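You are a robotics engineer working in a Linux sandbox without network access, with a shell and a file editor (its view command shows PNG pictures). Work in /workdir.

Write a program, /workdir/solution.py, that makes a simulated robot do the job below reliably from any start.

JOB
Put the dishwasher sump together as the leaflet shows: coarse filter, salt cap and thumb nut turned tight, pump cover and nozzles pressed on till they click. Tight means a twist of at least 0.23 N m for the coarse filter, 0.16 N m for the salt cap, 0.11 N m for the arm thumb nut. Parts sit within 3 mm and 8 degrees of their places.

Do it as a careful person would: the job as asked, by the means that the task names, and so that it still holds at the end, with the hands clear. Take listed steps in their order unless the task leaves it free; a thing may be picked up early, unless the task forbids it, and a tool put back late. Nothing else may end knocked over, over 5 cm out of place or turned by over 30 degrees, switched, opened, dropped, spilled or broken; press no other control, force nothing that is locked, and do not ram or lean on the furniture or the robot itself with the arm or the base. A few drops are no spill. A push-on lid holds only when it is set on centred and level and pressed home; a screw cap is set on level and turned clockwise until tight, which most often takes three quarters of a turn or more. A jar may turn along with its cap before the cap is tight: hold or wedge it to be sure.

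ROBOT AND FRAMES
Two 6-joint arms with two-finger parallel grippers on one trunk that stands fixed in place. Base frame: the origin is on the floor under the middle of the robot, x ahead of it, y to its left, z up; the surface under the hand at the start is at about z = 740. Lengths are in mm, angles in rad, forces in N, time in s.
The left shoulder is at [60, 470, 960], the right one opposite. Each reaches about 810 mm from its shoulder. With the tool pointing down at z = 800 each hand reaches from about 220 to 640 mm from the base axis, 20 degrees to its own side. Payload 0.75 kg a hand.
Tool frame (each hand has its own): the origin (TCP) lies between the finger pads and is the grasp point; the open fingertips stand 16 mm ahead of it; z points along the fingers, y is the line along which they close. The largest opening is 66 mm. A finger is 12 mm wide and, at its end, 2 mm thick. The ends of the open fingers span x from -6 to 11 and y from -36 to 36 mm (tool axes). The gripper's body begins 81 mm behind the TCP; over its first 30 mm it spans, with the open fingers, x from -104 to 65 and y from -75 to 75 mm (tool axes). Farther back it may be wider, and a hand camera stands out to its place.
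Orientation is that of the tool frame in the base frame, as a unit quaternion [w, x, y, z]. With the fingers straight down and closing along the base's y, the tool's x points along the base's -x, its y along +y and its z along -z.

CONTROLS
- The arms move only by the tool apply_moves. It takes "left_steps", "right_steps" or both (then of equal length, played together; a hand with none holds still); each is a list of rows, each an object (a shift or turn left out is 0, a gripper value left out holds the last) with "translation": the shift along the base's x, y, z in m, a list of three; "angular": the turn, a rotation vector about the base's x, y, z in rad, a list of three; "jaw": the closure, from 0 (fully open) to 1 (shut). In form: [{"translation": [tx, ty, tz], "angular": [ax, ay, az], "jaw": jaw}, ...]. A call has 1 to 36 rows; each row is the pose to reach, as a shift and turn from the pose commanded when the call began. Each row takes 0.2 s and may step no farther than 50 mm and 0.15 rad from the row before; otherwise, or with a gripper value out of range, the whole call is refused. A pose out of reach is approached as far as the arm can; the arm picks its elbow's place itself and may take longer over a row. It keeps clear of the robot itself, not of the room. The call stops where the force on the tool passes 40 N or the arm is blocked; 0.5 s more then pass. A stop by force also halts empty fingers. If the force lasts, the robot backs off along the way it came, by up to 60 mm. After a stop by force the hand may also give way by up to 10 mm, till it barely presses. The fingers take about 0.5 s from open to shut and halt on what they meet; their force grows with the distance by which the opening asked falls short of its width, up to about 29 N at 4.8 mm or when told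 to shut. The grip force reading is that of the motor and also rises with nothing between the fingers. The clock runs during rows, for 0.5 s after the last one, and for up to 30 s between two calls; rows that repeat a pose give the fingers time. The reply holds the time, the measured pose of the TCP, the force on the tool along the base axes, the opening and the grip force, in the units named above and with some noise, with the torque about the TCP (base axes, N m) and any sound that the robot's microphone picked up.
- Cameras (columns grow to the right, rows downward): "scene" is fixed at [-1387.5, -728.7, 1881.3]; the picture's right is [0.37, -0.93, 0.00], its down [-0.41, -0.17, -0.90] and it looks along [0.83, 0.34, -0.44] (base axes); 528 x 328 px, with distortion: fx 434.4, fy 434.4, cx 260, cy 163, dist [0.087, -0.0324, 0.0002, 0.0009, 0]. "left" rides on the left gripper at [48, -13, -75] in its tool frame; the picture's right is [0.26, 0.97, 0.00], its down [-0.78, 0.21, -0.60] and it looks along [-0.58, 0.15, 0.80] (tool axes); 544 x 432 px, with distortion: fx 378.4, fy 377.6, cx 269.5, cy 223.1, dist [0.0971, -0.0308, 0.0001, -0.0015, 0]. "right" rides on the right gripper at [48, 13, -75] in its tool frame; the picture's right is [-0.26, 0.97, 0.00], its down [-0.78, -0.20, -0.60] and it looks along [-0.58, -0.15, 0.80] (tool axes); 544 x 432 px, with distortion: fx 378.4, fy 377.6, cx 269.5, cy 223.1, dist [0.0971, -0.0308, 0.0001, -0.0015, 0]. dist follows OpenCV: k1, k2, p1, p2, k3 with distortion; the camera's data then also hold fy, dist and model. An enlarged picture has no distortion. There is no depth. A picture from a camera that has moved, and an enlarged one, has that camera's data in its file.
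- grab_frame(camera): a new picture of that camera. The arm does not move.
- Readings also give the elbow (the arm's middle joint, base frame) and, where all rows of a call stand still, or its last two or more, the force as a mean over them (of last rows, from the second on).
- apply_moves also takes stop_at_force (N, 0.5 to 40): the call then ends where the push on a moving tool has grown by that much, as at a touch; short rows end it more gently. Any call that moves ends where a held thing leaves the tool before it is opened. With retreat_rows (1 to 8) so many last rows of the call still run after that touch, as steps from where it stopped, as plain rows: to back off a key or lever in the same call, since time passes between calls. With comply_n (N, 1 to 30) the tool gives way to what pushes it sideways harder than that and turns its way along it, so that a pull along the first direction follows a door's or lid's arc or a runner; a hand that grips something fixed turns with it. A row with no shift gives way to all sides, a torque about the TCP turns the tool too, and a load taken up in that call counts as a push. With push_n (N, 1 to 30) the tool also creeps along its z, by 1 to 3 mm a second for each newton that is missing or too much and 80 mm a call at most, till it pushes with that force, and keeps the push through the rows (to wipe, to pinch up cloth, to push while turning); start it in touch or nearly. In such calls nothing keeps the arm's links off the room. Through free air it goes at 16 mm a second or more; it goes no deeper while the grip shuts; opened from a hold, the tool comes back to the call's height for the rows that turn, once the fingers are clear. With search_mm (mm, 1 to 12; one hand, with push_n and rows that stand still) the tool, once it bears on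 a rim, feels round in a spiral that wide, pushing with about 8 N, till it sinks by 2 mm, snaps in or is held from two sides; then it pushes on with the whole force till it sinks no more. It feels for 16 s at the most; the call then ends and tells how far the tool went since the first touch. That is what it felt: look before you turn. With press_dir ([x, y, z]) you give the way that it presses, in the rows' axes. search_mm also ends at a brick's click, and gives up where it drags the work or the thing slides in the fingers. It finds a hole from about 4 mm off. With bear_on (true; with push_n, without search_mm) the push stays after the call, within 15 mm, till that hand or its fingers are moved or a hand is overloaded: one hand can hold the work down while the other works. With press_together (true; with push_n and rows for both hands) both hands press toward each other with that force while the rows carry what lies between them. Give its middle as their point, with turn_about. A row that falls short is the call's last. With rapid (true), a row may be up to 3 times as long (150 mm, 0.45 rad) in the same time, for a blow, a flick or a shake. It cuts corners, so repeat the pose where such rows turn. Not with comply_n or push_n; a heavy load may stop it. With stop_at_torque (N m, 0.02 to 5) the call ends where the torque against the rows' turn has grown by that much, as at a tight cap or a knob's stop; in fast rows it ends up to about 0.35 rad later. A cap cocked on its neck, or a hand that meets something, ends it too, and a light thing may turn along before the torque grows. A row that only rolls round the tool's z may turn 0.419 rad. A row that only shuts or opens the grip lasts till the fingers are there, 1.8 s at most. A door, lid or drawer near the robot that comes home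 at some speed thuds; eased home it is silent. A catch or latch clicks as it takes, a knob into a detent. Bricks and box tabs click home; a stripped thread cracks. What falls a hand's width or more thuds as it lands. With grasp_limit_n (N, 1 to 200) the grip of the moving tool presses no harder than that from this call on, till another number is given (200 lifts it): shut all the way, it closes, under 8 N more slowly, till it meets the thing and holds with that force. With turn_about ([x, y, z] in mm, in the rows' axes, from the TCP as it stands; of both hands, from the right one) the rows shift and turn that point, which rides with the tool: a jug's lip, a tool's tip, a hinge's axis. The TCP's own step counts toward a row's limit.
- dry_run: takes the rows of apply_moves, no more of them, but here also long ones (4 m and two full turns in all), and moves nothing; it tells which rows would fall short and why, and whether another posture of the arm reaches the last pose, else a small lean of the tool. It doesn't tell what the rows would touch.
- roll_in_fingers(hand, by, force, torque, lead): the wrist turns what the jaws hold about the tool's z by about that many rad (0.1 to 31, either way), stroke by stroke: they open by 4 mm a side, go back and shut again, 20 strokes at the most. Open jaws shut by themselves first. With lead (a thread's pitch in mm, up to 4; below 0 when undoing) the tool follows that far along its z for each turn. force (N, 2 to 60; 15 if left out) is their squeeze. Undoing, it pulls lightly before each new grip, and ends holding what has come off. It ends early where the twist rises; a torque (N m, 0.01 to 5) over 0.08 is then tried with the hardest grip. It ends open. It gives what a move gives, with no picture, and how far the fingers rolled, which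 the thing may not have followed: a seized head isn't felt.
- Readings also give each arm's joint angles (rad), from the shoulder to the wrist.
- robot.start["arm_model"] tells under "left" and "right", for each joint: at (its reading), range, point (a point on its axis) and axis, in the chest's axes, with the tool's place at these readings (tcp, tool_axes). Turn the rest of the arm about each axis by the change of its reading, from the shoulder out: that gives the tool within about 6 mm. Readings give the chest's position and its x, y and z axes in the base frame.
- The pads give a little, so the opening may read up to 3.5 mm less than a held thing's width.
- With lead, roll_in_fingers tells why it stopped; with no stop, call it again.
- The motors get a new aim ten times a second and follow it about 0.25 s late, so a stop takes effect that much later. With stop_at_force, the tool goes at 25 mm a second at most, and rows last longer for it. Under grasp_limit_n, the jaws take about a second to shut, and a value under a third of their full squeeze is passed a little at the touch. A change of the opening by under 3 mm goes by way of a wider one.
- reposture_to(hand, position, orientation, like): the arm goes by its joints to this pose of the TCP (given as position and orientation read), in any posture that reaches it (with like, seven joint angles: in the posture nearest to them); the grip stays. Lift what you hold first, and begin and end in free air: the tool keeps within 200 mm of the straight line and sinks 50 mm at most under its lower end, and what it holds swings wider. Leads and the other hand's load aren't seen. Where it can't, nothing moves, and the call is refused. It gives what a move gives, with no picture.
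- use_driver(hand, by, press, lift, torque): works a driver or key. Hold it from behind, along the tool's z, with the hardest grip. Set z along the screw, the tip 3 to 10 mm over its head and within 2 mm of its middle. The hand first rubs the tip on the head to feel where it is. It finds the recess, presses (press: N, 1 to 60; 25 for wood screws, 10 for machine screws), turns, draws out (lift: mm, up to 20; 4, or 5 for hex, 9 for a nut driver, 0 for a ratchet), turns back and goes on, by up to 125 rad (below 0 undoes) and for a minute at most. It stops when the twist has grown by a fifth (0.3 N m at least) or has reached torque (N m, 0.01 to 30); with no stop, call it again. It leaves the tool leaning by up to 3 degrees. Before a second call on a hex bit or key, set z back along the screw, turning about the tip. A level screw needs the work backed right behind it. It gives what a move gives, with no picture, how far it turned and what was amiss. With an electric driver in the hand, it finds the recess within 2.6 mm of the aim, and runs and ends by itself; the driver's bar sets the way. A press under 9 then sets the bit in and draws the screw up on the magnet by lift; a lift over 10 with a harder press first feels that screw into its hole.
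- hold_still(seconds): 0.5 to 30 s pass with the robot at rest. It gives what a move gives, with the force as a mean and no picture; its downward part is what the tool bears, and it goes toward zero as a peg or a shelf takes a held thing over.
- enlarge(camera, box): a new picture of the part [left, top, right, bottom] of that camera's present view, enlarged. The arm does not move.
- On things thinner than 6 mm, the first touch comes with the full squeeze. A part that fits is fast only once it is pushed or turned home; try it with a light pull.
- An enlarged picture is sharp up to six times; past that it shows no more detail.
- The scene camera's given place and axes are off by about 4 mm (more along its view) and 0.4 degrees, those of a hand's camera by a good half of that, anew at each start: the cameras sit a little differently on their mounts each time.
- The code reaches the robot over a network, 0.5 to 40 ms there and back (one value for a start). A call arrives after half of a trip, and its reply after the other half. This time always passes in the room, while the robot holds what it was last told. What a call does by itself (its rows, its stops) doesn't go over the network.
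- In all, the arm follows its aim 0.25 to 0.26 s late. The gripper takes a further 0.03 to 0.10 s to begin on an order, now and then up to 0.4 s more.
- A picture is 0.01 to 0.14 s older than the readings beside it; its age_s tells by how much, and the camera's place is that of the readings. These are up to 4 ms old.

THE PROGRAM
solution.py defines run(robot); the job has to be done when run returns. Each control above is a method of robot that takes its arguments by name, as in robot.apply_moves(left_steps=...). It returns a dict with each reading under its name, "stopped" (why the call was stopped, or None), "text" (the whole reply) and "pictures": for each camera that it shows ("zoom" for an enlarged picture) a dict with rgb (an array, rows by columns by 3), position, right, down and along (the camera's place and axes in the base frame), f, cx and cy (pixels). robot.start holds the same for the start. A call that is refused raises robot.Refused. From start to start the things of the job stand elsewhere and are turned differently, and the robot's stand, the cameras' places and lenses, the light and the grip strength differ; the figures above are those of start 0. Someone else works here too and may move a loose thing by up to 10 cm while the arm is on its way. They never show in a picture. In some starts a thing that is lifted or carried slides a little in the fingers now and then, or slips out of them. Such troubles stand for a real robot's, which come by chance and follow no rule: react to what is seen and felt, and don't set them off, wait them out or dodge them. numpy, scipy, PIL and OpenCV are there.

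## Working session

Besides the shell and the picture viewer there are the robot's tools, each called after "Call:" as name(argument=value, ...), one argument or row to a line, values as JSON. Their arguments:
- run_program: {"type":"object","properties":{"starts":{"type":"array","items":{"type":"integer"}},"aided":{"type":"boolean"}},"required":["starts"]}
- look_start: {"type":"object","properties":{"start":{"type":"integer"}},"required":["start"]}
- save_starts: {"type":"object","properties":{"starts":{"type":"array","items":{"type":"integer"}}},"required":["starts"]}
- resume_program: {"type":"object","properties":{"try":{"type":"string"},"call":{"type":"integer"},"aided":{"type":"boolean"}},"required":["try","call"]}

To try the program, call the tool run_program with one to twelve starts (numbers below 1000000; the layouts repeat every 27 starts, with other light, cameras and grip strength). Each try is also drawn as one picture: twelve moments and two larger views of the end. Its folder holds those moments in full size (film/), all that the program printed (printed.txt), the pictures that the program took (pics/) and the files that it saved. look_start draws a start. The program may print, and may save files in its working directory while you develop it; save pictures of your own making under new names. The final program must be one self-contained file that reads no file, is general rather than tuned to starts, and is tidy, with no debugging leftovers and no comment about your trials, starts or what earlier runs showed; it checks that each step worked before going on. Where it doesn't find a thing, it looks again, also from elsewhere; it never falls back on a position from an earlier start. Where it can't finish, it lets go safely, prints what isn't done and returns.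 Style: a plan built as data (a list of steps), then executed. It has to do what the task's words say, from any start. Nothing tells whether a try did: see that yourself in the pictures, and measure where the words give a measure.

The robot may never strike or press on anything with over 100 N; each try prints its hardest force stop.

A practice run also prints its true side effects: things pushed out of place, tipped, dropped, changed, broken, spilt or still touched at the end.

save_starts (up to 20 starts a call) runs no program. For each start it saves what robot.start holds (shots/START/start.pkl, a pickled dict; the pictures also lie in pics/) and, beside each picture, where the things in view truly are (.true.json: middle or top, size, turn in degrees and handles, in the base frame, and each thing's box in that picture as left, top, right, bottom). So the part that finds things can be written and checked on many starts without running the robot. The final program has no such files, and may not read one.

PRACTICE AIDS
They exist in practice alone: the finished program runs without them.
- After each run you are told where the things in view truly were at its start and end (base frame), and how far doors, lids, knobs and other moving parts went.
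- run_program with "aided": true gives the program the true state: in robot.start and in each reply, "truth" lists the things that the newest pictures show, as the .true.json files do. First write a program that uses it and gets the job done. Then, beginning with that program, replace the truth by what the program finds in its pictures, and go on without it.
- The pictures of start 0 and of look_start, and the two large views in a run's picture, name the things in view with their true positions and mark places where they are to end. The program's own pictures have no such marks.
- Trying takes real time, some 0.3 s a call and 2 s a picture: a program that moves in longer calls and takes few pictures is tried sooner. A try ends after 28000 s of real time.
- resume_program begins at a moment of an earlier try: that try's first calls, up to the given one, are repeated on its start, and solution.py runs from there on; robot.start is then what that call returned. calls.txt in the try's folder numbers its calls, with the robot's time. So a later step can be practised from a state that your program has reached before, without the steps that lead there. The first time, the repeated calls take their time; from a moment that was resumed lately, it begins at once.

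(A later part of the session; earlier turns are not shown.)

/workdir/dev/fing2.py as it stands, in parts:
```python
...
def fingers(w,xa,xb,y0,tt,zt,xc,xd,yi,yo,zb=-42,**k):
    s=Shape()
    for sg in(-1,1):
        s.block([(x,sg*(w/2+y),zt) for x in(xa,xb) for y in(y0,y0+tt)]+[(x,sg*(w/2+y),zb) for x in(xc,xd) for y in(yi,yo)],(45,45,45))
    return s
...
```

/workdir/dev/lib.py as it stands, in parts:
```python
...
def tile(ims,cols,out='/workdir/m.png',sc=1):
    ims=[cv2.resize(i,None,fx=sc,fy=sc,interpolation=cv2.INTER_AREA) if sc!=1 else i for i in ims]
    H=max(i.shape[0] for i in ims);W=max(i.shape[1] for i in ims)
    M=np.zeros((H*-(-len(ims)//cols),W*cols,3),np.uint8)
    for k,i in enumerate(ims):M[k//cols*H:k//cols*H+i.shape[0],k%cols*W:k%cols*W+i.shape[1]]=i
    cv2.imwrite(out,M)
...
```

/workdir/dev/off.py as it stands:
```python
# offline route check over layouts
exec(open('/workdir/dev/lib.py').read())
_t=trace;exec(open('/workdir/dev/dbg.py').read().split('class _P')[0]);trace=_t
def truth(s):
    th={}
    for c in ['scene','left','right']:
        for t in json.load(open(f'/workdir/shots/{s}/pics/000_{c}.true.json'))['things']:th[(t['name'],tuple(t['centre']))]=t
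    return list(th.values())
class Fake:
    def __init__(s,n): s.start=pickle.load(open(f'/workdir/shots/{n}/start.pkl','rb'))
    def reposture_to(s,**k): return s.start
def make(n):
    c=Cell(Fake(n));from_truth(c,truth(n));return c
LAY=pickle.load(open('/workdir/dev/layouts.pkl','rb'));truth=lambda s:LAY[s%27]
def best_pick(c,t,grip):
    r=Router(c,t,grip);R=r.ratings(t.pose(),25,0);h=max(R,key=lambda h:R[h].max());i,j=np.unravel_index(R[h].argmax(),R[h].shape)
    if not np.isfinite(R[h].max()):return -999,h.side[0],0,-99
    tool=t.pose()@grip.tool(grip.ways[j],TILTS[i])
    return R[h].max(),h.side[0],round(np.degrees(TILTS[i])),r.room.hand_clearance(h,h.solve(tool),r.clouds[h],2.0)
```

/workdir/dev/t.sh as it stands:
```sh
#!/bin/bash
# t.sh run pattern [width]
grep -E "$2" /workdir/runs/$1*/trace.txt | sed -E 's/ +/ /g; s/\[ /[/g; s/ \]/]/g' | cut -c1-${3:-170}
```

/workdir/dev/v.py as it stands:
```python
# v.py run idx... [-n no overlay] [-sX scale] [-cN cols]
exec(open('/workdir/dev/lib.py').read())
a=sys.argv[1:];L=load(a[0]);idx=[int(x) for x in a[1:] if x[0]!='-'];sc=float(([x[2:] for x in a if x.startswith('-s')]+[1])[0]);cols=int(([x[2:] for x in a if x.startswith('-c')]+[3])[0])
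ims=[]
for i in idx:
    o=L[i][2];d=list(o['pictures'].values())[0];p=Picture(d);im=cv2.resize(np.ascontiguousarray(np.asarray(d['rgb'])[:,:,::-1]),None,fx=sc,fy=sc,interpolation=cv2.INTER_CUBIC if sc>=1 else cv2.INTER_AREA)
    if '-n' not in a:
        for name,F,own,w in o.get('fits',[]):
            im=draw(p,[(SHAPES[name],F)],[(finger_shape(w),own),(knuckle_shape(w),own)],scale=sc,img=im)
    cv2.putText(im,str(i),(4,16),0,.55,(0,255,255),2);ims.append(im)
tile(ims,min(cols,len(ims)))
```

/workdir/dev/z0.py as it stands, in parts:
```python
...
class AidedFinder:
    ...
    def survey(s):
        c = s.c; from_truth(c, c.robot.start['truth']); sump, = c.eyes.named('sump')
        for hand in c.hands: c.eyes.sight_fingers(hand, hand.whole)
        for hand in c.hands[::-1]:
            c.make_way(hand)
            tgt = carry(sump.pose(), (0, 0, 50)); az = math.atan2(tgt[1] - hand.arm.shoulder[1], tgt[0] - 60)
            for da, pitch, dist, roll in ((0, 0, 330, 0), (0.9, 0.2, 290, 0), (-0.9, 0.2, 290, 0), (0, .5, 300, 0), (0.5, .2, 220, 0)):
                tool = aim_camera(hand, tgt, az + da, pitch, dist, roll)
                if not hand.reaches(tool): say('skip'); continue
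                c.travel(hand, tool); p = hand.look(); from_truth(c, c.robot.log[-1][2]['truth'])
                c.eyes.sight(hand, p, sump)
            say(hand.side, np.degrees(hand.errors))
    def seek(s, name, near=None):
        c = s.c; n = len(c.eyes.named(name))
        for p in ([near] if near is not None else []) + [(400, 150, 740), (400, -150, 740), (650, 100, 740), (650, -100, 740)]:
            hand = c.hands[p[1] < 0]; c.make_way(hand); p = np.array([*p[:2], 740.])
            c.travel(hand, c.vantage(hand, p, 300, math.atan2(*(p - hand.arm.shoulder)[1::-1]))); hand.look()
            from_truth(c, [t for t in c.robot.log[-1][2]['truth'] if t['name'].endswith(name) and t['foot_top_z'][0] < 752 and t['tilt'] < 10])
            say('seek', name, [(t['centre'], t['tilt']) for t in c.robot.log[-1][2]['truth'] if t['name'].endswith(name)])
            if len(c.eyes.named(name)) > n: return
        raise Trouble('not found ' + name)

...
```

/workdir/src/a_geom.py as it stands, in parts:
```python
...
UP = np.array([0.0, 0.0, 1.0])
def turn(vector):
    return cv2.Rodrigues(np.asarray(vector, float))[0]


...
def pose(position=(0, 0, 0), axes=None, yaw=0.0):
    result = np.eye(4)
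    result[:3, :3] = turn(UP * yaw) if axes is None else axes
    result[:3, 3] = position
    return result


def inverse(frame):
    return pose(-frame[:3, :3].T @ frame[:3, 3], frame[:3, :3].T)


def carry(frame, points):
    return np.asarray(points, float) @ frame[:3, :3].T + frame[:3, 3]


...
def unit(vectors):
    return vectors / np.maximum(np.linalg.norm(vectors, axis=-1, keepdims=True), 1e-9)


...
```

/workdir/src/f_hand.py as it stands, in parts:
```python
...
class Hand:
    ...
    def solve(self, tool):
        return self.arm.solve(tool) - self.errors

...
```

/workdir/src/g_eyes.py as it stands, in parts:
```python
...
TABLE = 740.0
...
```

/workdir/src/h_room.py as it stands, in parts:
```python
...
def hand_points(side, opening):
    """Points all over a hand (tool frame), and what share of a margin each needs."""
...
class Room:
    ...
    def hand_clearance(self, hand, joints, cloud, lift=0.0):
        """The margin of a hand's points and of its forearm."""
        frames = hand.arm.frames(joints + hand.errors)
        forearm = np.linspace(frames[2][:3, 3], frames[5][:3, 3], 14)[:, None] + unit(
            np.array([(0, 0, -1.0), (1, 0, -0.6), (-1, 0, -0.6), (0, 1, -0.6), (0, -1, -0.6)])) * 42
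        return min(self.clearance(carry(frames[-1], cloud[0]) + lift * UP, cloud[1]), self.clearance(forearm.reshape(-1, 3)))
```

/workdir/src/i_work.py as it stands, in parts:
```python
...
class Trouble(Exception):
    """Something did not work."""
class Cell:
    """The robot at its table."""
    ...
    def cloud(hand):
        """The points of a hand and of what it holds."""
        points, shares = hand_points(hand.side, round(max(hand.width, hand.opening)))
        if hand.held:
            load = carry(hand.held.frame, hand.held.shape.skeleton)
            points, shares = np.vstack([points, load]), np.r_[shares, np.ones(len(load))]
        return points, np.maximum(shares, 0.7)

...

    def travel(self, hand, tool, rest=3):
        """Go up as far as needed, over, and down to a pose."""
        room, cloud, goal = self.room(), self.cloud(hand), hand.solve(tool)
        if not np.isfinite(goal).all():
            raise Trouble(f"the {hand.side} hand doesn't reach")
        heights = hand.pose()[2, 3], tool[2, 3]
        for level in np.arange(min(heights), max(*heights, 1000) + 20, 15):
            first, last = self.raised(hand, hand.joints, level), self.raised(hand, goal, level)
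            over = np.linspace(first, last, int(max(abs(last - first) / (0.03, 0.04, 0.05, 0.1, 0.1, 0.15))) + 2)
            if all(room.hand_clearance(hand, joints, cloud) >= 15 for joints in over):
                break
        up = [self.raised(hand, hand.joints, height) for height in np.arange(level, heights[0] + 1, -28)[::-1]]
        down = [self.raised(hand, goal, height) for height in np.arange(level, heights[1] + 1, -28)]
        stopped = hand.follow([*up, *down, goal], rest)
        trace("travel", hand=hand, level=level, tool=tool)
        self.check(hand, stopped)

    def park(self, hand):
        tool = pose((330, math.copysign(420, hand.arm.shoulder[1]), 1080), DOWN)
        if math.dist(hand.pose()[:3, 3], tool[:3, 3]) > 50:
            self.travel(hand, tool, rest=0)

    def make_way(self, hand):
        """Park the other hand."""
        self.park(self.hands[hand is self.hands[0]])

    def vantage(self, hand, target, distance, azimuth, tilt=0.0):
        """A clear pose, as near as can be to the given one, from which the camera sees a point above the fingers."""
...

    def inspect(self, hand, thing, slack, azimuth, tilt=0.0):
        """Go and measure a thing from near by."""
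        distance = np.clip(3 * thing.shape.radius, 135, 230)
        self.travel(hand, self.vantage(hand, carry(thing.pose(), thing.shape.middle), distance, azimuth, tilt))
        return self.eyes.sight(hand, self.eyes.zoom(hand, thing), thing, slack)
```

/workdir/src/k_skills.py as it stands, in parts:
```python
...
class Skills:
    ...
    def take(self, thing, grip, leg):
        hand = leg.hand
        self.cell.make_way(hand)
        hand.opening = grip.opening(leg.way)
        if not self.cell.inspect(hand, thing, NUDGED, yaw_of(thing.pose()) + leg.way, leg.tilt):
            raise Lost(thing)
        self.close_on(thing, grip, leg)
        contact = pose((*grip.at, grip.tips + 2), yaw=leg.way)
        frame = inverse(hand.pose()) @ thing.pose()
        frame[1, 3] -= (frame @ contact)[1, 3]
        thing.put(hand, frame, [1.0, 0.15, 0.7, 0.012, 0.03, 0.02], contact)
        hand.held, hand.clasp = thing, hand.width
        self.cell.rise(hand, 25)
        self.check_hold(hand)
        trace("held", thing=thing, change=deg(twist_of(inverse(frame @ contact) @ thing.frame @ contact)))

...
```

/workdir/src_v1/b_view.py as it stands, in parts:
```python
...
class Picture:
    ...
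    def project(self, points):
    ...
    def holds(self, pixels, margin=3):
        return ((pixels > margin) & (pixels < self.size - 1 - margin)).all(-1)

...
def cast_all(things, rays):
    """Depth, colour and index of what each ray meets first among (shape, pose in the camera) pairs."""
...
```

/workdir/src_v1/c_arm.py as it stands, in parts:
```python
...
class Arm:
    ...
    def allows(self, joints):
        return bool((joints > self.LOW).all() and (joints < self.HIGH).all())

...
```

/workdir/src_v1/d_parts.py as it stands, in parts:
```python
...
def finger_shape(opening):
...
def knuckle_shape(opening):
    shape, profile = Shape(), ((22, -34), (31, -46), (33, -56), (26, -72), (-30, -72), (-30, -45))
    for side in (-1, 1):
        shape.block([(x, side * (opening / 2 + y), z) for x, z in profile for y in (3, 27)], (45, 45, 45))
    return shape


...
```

```bash
cd /workdir; rm m.png; python3 dev/v.py 023_start9 14 16 -c2; dev/t.sh 023_start9 "fingers|^\[[0-9]+\] (left|right) " 120; ls m.png
```

```text
[2] fingers left 0.97
[2] fingers right 0.99
[11] right [-0.65 -0.16 -0.11 1.67 0.95 -0.11]
[22] left [3.2 0.96 -1.43 -4.34 4.43 1.99]
m.png
```

View /workdir/m.png

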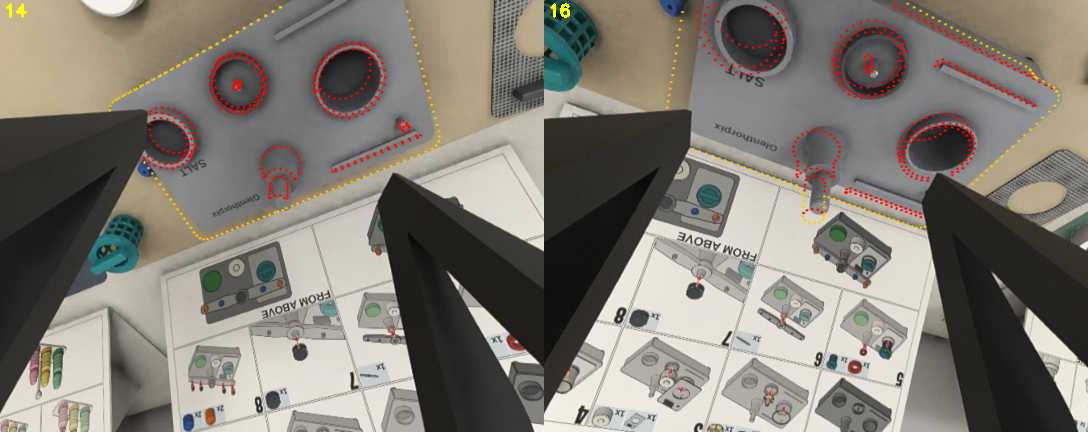

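```bash
cd /workdir; python3 - <<'E'
p='src/i_work.py';s=open(p).read()
s=s.replace('''    def travel(self, hand, tool, rest=3):
        """Go up as far as needed, over, and down to a pose."""
''','''    def travel(self, hand, tool, rest=3):
        """Park the other hand, then go to a pose."""
        other = self.hands[hand is self.hands[0]]
        self.park(other)
        self.go(hand, tool, rest)

    def go(self, hand, tool, rest):
        """Go up as far as needed, over, and down to a pose."""
''').replace("self.travel(hand, tool, rest=0)","self.go(hand, tool, rest=0)")
s=s.replace('''    def make_way(self, hand):
        """Park the other hand."""
        self.park(self.hands[hand is self.hands[0]])

''','')
s=s.replace('''    def inspect(''','''    def overlook(self, hand, eye, target):
        """A clear pose with the camera at this place, or nearer to the shoulder, and the target above the fingers."""
        room, cloud = self.room(), self.cloud(hand)
        sight = turn((math.atan(0.2), 0, 0))
        for back in range(0, 300, 15):
            place = eye + back * unit((hand.arm.shoulder - eye) * (1, 1, 0))
            along = unit(target - place)
            right = unit(np.cross(along, (0, 1, 0)))
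            options = []
            for roll in np.radians(np.arange(0, 360, 15)):
                axes = np.c_[right, np.cross(along, right), along] @ turn(UP * roll) @ sight.T
                tool = pose(place, axes) @ inverse(hand.camera.frame)
                joints = hand.solve(tool)
                if hand.arm.allows(joints) and abs(joints[3]) < 1.3 and room.hand_clearance(hand, joints, cloud) >= 15:
                    options.append((abs(joints[5]) + 2 * abs(joints[3]), tool))
            if options:
                return min(options, key=lambda option: option[0])[1]
        raise Trouble(f"the {hand.side} hand has no place to look from")

    def inspect(''')
open(p,'w').write(s)
p='src/k_skills.py';s=open(p).read()
s=s.replace("        self.cell.make_way(hand)\n        hand.opening","        hand.opening").replace("            self.cell.make_way(hand)\n","").replace("        self.cell.make_way(hand)\n","")
open(p,'w').write(s)
p='dev/z0.py';s=open(p).read()
s=s.replace("            c.make_way(hand)\n","").replace("hand = c.hands[p[1] < 0]; c.make_way(hand);","hand = c.hands[int(p[1] < 0)];")
open(p,'w').write(s)
E
grep -n make_way src/* dev/z0.py
cat > dev/views.py <<'E'
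VIEWS = [((330, 170, 1130), (500, 20)), ((290, 40, 1100), (340, 30)), ((260, 300, 1110), (360, 270)), ((400, 490, 1110), (450, 300)),
         ((560, 400, 1110), (600, 280)), ((420, 240, 1140), (520, 380)), ((560, 130, 1110), (640, 40)), ((480, 300, 1060), (560, 20))]
E
cat > dev/c4.py <<'E'
exec(open('/workdir/dev/off.py').read());exec(open('/workdir/dev/views.py').read())
c=Cell(Fake(9));c.fixed[:]=TABLE+125
G=np.mgrid[200:820:4,-560:560:4,740:741].reshape(3,-1).T.astype(float);ims=[];tot=0
for hand in c.hands:
    s=np.sign(hand.arm.shoulder[1]);cnt=0
    for eye,t in VIEWS:
        eye=np.multiply(eye,(1,s,1));tool=c.overlook(hand,eye,np.array([t[0],t[1]*s,740.]));cam=tool@hand.camera.frame
        P=carry(inverse(cam),G);own=inverse(hand.camera.frame)
        ok=hand.whole.holds(hand.whole.project(P))&(P[:,2]>0)&(cast_all([(finger_shape(66),own),(knuckle_shape(66),own)],P/P[:,2:])[2]<0)
        cnt=cnt+ok
        if s>0:
            pts=carry(tool,hand_points(hand.side,66)[0]);print(np.degrees(hand.solve(tool)).round(),cam[:3,3].round(),pts.max(0)[0].round(),pts.min(0)[2].round());ims.append(ok*200)
    tot=tot+cnt
    if s>0:ims.append(cnt*40)
ims.append(tot*25)
tile([cv2.applyColorMap(np.clip(i,0,255).reshape(155,280)[::-1,::-1].astype(np.uint8),cv2.COLORMAP_JET) for i in ims],5)
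E
python3 dev/c4.py
```

```text
[-46.  16.  69.  -3.  90.   4.] [ 330.  170. 1130.] 454.0 1041.0
[-54.  39.  42. -16. 108. -42.] [ 290.   40. 1100.] 453.0 994.0
[-39.  -5. 102.   2.  93.   5.] [ 260.  300. 1110.] 397.0 1011.0
[ 14.  15.  86. -32. 105.   6.] [ 400.  490. 1110.] 558.0 997.0
[-14.  40.  35.   7. 107.  78.] [ 560.  400. 1110.] 647.0 1013.0
[-29.  28.  50.   5. 116. -33.] [ 420.  240. 1140.] 578.0 1039.0
[-25.  39.  47. -32.  69. -91.] [ 560.  130. 1110.] 643.0 996.0
[-17.  30.  63. -27.  89.  39.] [ 480.  300. 1060.] 604.0 971.0
```

View /workdir/m.png

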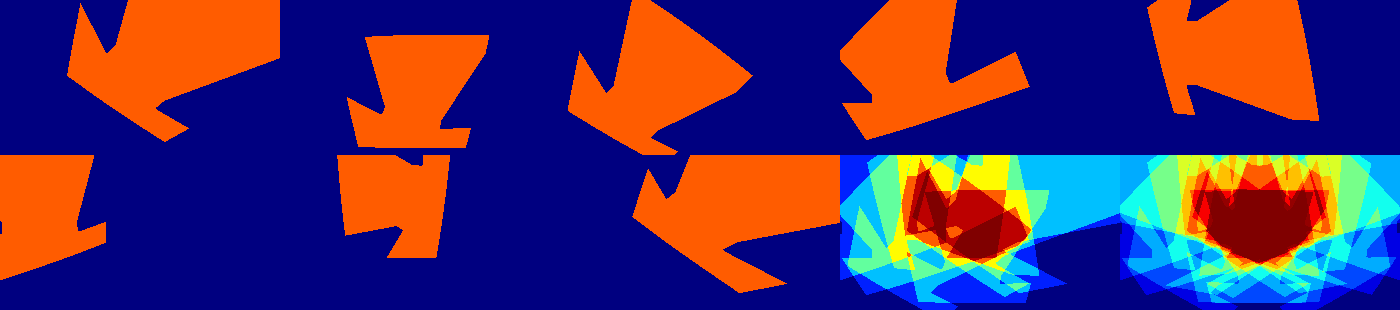

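```bash
cd /workdir && wc -l src/*.py dev/*.py && cat mk.sh && cat src/a_geom.py src/b_view.py
```

```text
   188 src/a_geom.py
   158 src/b_view.py
    57 src/c_arm.py
    95 src/d_parts.py
    92 src/e_world.py
   190 src/f_hand.py
    93 src/g_eyes.py
    59 src/h_room.py
   118 src/i_work.py
   138 src/j_route.py
   179 src/k_skills.py
   169 src/w_plan.py
    10 dev/a1.py
     5 dev/a2.py
    14 dev/a3.py
    20 dev/a4.py
    20 dev/a5.py
    14 dev/a6.py
    16 dev/b1.py
    13 dev/b2.py
    36 dev/ba0.py
    22 dev/c1.py
    19 dev/c2.py
    23 dev/c3.py
    16 dev/c4.py
    21 dev/cal0.py
    16 dev/cal1.py
    46 dev/cal2.py
    69 dev/dbg.py
    13 dev/fing0.py
    21 dev/fing1.py
    42 dev/fing2.py
    24 dev/fk0.py
    19 dev/fr0.py
    14 dev/fr1.py
     7 dev/fr2.py
    20 dev/fr3.py
    32 dev/kin.py
    64 dev/lib.py
    19 dev/off.py
    14 dev/p0.py
    66 dev/p1.py
    11 dev/plot.py
    11 dev/rec.py
     7 dev/show.py
    26 dev/sump0.py
     7 dev/turns.py
    11 dev/v.py
     2 dev/views.py
    58 dev/x1.py
    23 dev/x2.py
    33 dev/x3.py
    38 dev/xh.py
   131 dev/y0.py
    28 dev/y1.py
    45 dev/z0.py
    19 dev/z1.py
  2721 total
#!/bin/bash
cd /workdir; cat src/[a-w]_*.py dev/dbg.py "$@" > solution.py; python3 -c "import ast;ast.parse(open('solution.py').read())"
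import itertools
import math
from dataclasses import dataclass, replace
from functools import cache, cached_property

import cv2
import numpy as np
from scipy.optimize import least_squares
from scipy.spatial import ConvexHull
from scipy.spatial.transform import Rotation

# ---------------------------------------------------------------- poses (4 x 4, mm)

UP = np.array([0.0, 0.0, 1.0])


def turn(vector):
    return cv2.Rodrigues(np.asarray(vector, float))[0]


def turn_of(matrix):
    return Rotation.from_matrix(matrix[:3, :3]).as_rotvec()


def pose(position=(0, 0, 0), axes=None, yaw=0.0):
    result = np.eye(4)
    result[:3, :3] = turn(UP * yaw) if axes is None else axes
    result[:3, 3] = position
    return result


def inverse(frame):
    return pose(-frame[:3, :3].T @ frame[:3, 3], frame[:3, :3].T)


def carry(frame, points):
    return np.asarray(points, float) @ frame[:3, :3].T + frame[:3, 3]


def nudge(twist):
    """The pose of a shift (first three values) and a turn (last three)."""
    return pose(twist[:3], turn(twist[3:]))


def twist_of(frame):
    return np.r_[frame[:3, 3], turn_of(frame)]


def shifted(frame, shift):
    return pose(frame[:3, 3] + shift, frame[:3, :3])


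def yaw_of(frame):
    return math.atan2(frame[1, 0], frame[0, 0])


def wrap(angle, period=2 * math.pi):
    return (angle + period / 2) % period - period / 2


def unit(vectors):
    return vectors / np.maximum(np.linalg.norm(vectors, axis=-1, keepdims=True), 1e-9)


def heading(angle):
    return np.array([math.cos(angle), math.sin(angle), 0.0])


# ---------------------------------------------------------------- shapes

class Shape:
    """A solid made of turned profiles and convex blocks. It can be ray-cast and lists its edges."""

    def __init__(self):
        self.bands, self.band_colours = np.zeros((0, 6)), np.zeros((0, 3))
        self.circles, self.lines, self.blocks = [], [], []

    def lathe(self, profile, colour, at=(0, 0)):
        """Add a profile of (radius, height[, shade of the band up to here]) turned about the upright axis."""
        for before, here in zip(profile, profile[1:]):
            level = abs(here[0] - before[0]) / math.hypot(here[0] - before[0], here[1] - before[1])
            shade = here[2] if len(here) > 2 else 0.78 + 0.22 * level
            self.bands = np.vstack([self.bands, [*at, *before[:2], *here[:2]]])
            self.band_colours = np.vstack([self.band_colours, np.array(colour) * shade])
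        self.circles += [(*at, *point[:2]) for point in profile if point[0] > 0]
        return self

    def block(self, corners, colour, holes=()):
        """Add the convex hull of these corners, less upright round holes (x, y, radius)."""
        hull = ConvexHull(corners)
        for face, neighbours in enumerate(hull.neighbors):
            for k, other in enumerate(neighbours):
                if other > face and hull.equations[face, :3] @ hull.equations[other, :3] < 0.9999:
                    self.lines.append(hull.points[np.sort(np.delete(hull.simplices[face], k))])
        planes = np.unique(hull.equations.round(6), axis=0)
        self.blocks.append((planes, np.outer(0.78 + 0.22 * planes[:, 2], colour), holes))
        return self

    def prism(self, outline, low, high, colour, holes=()):
        return self.block([(x, y, z) for z in (low, high) for x, y in outline], colour, holes)

    def cast(self, origin, rays):
        """Where each ray first meets the solid (in ray lengths; inf if never), and the colour there."""
        depth, colour = np.full(len(rays), np.inf), np.zeros((len(rays), 3))
        with np.errstate(all="ignore"):
            if len(self.bands):
                hits = self._band_hits(origin, rays)
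                depth, colour = hits.min(0), self.band_colours[hits.argmin(0)]
            for planes, colours, holes in self.blocks:
                slope = planes[:, :3] @ rays.T
                cross = -(planes[:, :3] @ origin + planes[:, 3])[:, None] / slope
                entry = np.where(slope < 0, cross, -np.inf)
                hit = entry.max(0)
                good = (hit > 0) & (hit < np.where(slope > 0, cross, np.inf).min(0)) & (hit < depth)
                for x, y, radius in holes:
                    good &= np.hypot(origin[0] + hit * rays[:, 0] - x, origin[1] + hit * rays[:, 1] - y) > radius
                depth[good], colour[good] = hit[good], colours[entry.argmax(0)[good]]
        return depth, colour

    def _band_hits(self, origin, rays):
        x, y, r0, z0, r1, z1 = self.bands.T[:, :, None]
        dx, dy, dz = rays.T
        ox, oy, flat = origin[0] - x, origin[1] - y, (z0 == z1)[:, 0]
        hits = np.full((len(x), len(rays)), np.inf)
        t = (z0[flat] - origin[2]) / dz
        radius = np.hypot(ox[flat] + t * dx, oy[flat] + t * dy)
        hits[flat] = np.where(((radius - r0[flat]) * (radius - r1[flat]) <= 0) & (t > 0), t, np.inf)
        ox, oy, r0, z0, r1, z1 = (value[~flat] for value in (ox, oy, r0, z0, r1, z1))
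        flare = (r1 - r0) / (z1 - z0)
        base = r0 + flare * (origin[2] - z0)
        a = dx * dx + dy * dy - (flare * dz) ** 2
        b = ox * dx + oy * dy - base * flare * dz
        root = np.sqrt(b * b - a * (ox * ox + oy * oy - base * base))
        for t in ((root - b) / a, (-root - b) / a):
            z = origin[2] + t * dz
            hits[~flat] = np.minimum(hits[~flat], np.where(((z - z0) * (z - z1) <= 0) & (t > 0), t, np.inf))
        return hits

    def edges(self, eye, spacing):
        """Points and tangents along all creases and along the outlines seen from the eye."""
        lines, points, tangents = list(self.lines), [], []
        for x, y, r0, z0, r1, z1 in self.bands[self.bands[:, 3] != self.bands[:, 5]]:
            away = math.hypot(eye[0] - x, eye[1] - y)
            touch = r0 + (r1 - r0) / (z1 - z0) * (eye[2] - z0)
            if abs(touch) < away:
                for side in (-1, 1):
                    out = heading(math.atan2(eye[1] - y, eye[0] - x) + side * math.acos(touch / away))
                    lines.append(np.array([(x, y, z0) + r0 * out, (x, y, z1) + r1 * out]))
        for start, end in lines:
            count = int(math.dist(start, end) / spacing + 0.613)
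            points.append(start + np.outer((np.arange(count) + 0.5) / max(count, 1), end - start))
            tangents.append(np.tile(unit(end - start), (count, 1)))
        for x, y, radius, z in self.circles:
            angle = np.linspace(0, 2 * math.pi, int(2 * math.pi * radius / spacing) + 4, endpoint=False)
            out = np.c_[np.cos(angle), np.sin(angle), 0 * angle]
            points.append((x, y, z) + radius * out)
            tangents.append(np.cross(UP, out))
        return np.vstack(points), np.vstack(tangents)

    @cached_property
    def skeleton(self):
        """Points along the creases."""
        return self.edges(np.array([0, 0, 1e4]), 5.0)[0]

    @cached_property
    def middle(self):
        return (self.skeleton.min(0) + self.skeleton.max(0)) / 2

    @cached_property
    def radius(self):
        return np.linalg.norm(self.skeleton - self.middle, axis=1).max()

    @cached_property
    def relief(self):
        """Close points all over the top."""
        low, high = self.skeleton.min(0), self.skeleton.max(0)
        eye = np.array([0, 0, 2e4])
        rays = (np.mgrid[low[0]:high[0]:1.4, low[1]:high[1]:1.4, :1].reshape(3, -1).T - eye) / eye[2]
        depth = self.cast(eye, rays)[0]
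        return eye + rays[np.isfinite(depth)] * depth[np.isfinite(depth), None]


def rounded(length, width, radius=0.0, at=(0, 0)):
    """The outline of a rectangle with round corners."""
    return [(at[0] + sx * (length / 2 - radius + radius * math.cos(angle)),
             at[1] + sy * (width / 2 - radius + radius * math.sin(angle)))
            for sx in (-1, 1) for sy in (-1, 1) for angle in np.linspace(0, math.pi / 2, 5 if radius else 1)]


# ---------------------------------------------------------------- pictures and edge fitting

class Picture:
    """One picture with its lens. Points are in the camera's frame: x right, y down, z along."""

    def __init__(self, data):
        self.rgb = cv2.GaussianBlur(np.asarray(data["rgb"], np.float32), (0, 0), 0.7)
        self.size = np.array(self.rgb.shape[1::-1])
        self.focal = np.array([data["f"], data.get("fy", data["f"])], float)
        self.centre = np.array([data["cx"], data["cy"]], float) - 0.5
        self.lens = np.array(data.get("dist", np.zeros(5)), float)
        axes = np.array([data["right"], data["down"], data["along"]], float).T
        self.read = pose(data["position"], Rotation.from_matrix(axes).as_matrix())

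    def project(self, points):
        depth = np.maximum(points[..., 2], 1.0)
        x, y = np.clip(points[..., 0] / depth, -1.3, 1.3), np.clip(points[..., 1] / depth, -1.3, 1.3)
        k1, k2, p1, p2, k3 = self.lens
        r2 = x * x + y * y
        gain = 1 + r2 * (k1 + r2 * (k2 + r2 * k3))
        bent = (x * gain + 2 * p1 * x * y + p2 * (r2 + 2 * x * x), y * gain + p1 * (r2 + 2 * y * y) + 2 * p2 * x * y)
        return np.stack(bent, -1) * self.focal + self.centre

    def rays(self, pixels):
        flat = ((np.asarray(pixels, float) - self.centre) / self.focal).reshape(-1, 1, 2)
        flat = cv2.undistortPoints(flat, np.eye(3), self.lens)[:, 0]
        return np.c_[flat, np.ones(len(flat))]

    def holds(self, pixels, margin=3):
        return ((pixels > margin) & (pixels < self.size - 1 - margin)).all(-1)

    def sample(self, pixels, image=None):
        grid = np.asarray(pixels, np.float32).reshape(len(pixels), -1, 2)
        image = self.rgb if image is None else image
        values = cv2.remap(image, grid, None, cv2.INTER_LINEAR, borderMode=cv2.BORDER_REPLICATE)
        return values.reshape(np.shape(pixels)[:-1] + image.shape[2:])


def cast_all(things, rays):
    """Depth, colour and index of what each ray meets first among (shape, pose in the camera) pairs."""
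    depth, colour, index = np.full(len(rays), np.inf), np.zeros((len(rays), 3)), np.full(len(rays), -1)
    for k, (shape, frame) in enumerate(things):
        hit, paint = shape.cast(inverse(frame)[:3, 3], rays @ frame[:3, :3])
        nearer = hit < depth
        depth[nearer], colour[nearer], index[nearer] = hit[nearer], paint[nearer], k
    return depth, colour, index


@dataclass
class Fit:
    frame: np.ndarray       # the shape's pose in the camera
    weight: np.ndarray      # what the edges tell about its six twists (inverse covariance)
    pull: np.ndarray        # which way they would still move it (weight times twist)
    share: float            # the share of the expected edges that were found
    count: int              # how many were expected


class Outline:
    """The edges of a shape that a picture should show, each with the change of colour across it."""

    def __init__(self, picture, shape, frame, others=(), spacing=4.0, clear=2.0):
        self.picture, self.frame = picture, frame
        self.step = spacing * np.linalg.norm(frame[:3, 3]) / picture.focal[0]
        points, tangents = shape.edges(inverse(frame)[:3, 3], self.step)
        seen = carry(frame, points)
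        self.index = np.flatnonzero(picture.holds(picture.project(seen)) & (seen[:, 2] > 20))
        points, tangents, seen = points[self.index], tangents[self.index], seen[self.index]
        along = unit(picture.project(carry(frame, points + 0.1 * tangents)) - picture.project(seen))
        self.points, self.normals = points, along[:, ::-1] * (-1, 1)
        self.change, self.known = np.zeros((len(points), 3)), np.zeros(len(points), bool)
        if not len(points):
            return
        rays = seen / seen[:, 2:]
        aside = np.c_[self.normals / picture.focal, np.zeros(len(rays))]
        things = [(shape, frame), *others]
        depth, colour, index = (value.reshape(3, len(rays), *value.shape[1:]) for value in
                                cast_all(things, np.vstack([rays, rays - 0.4 * aside, rays + 0.4 * aside])))
        self.change, self.known = colour[2] - colour[1], (index[1:] >= 0).all(0)
        keep = (depth[0] > seen[:, 2] - 0.6) & (index[1:] == 0).any(0)
        keep &= ~self.known | (np.linalg.norm(self.change, axis=1) > 18)
        if others:
            wide = cast_all(others, np.vstack([rays - clear * aside, rays + clear * aside]))[0].reshape(2, -1)
            keep &= wide.min(0) > seen[:, 2] - 0.6
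        self.select(keep)

    def select(self, keep):
        for name in ("points", "normals", "change", "known", "index"):
            setattr(self, name, getattr(self, name)[keep])
        return self

    def pixels(self, frame=None):
        return self.picture.project(carry(self.frame if frame is None else frame, self.points))

    def slopes(self):
        """How far each edge moves across itself (pixels) for each of the shape's six twists."""
        base, steps = self.pixels(), np.diag([0.01] * 3 + [1e-4] * 3)
        return np.stack([((self.pixels(self.frame @ nudge(step)) - base) * self.normals).sum(1) / step.sum()
                         for step in steps], 1)

    def strength(self, gradient):
        """How well these colour gradients (edges x places x 3) suit each edge."""
        signed = (gradient * unit(self.change)[:, None]).sum(2)
        return np.where(self.known[:, None], signed, np.linalg.norm(gradient, axis=2))

    def crossings(self, reach):
        """The strength of the edges found across each expected one, and how far off they lie."""
        offsets = np.arange(-reach - 2, reach + 3.0)
        along = self.normals[:, ::-1] * (-1, 1)
        grid = self.pixels()[:, None] + self.normals[:, None] * offsets[:, None]
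        profile = sum(self.picture.sample(grid + k * along[:, None]) for k in (-1.5, 0, 1.5)) / 3
        strength = self.strength((profile[:, 2:] - profile[:, :-2]) / 2)
        before, here, after = strength[:, :-2], strength[:, 1:-1], strength[:, 2:]
        peak = (here > before) & (here >= after) & (here > 2.0)
        fine = 0.5 * (before - after) / np.minimum(before - 2 * here + after, -1e-6)
        return np.where(peak, here, 0.0), offsets[2:-2] + np.where(peak, fine, 0.0)

    def best_shift(self, reach):
        """The shift of the whole outline in the picture (pixels) that suits best."""
        image = cv2.GaussianBlur(self.picture.rgb, (0, 0), 1.0)
        steps = np.arange(-reach, reach + 1, max(1.5, reach / 18))
        shifts = np.stack(np.meshgrid(steps, steps), -1).reshape(-1, 2)
        grid = self.pixels()[:, None] + shifts
        across = 1.2 * self.normals[:, None]
        strength = self.strength(self.picture.sample(grid + across, image) - self.picture.sample(grid - across, image))
        return shifts[np.tanh(strength / 16).sum(0).argmax()]

    def adjust(self, reach, prior, stiffness):
        """Move the shape to the edges found within reach (pixels), held toward a prior pose by that stiffness."""
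        slopes, (strength, offsets) = self.slopes(), self.crossings(reach)
        drift, twist, rows = twist_of(inverse(prior) @ self.frame), np.zeros(6), np.arange(len(slopes))
        for slack in np.geomspace(reach * 0.7, max(0.8, reach / 5), 6):
            merits = np.tanh(strength / 10) * np.exp(-0.5 * ((offsets - (slopes @ twist)[:, None]) / slack) ** 2)
            found, merit = offsets[rows, merits.argmax(1)], merits.max(1)
            weight, pull = slopes.T @ (slopes * merit[:, None]), slopes.T @ (merit * found)
            twist = np.linalg.solve(weight + stiffness, pull - stiffness @ drift)
        share = np.mean((np.abs(found - slopes @ twist) < 1.2 + self.picture.focal[0] / 2000) & (merit > 0.12))
        return Fit(self.frame @ nudge(twist), weight, pull - weight @ twist, float(share), len(found))


def fit_shape(picture, shape, prior, doubt, others=()):
    """Fit a shape's edges to a picture, given its expected pose and the covariance of its six twists."""
    fit, stiffness = Fit(prior, np.zeros((6, 6)), np.zeros(6), 0.0, 0), np.linalg.inv(doubt)
    outline = Outline(picture, shape, prior, others)
    if len(outline.points) < 8:
        return fit
    slopes, frame = outline.slopes(), prior
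    blur = np.sqrt(np.quantile(((slopes @ doubt) * slopes).sum(1), 0.8))
    if blur > 3.5:
        shift = outline.best_shift(min(3 * blur, 90))
        frame = frame @ nudge(np.linalg.solve(slopes.T @ slopes + stiffness, slopes.T @ (outline.normals @ shift)))
    for reach in (14, 8, 5, 3)[int(blur < 9) + int(blur < 2):]:
        outline = Outline(picture, shape, frame, others)
        if len(outline.points) < 8:
            break
        fit = outline.adjust(reach, prior, stiffness)
        frame = fit.frame
    return fit
```

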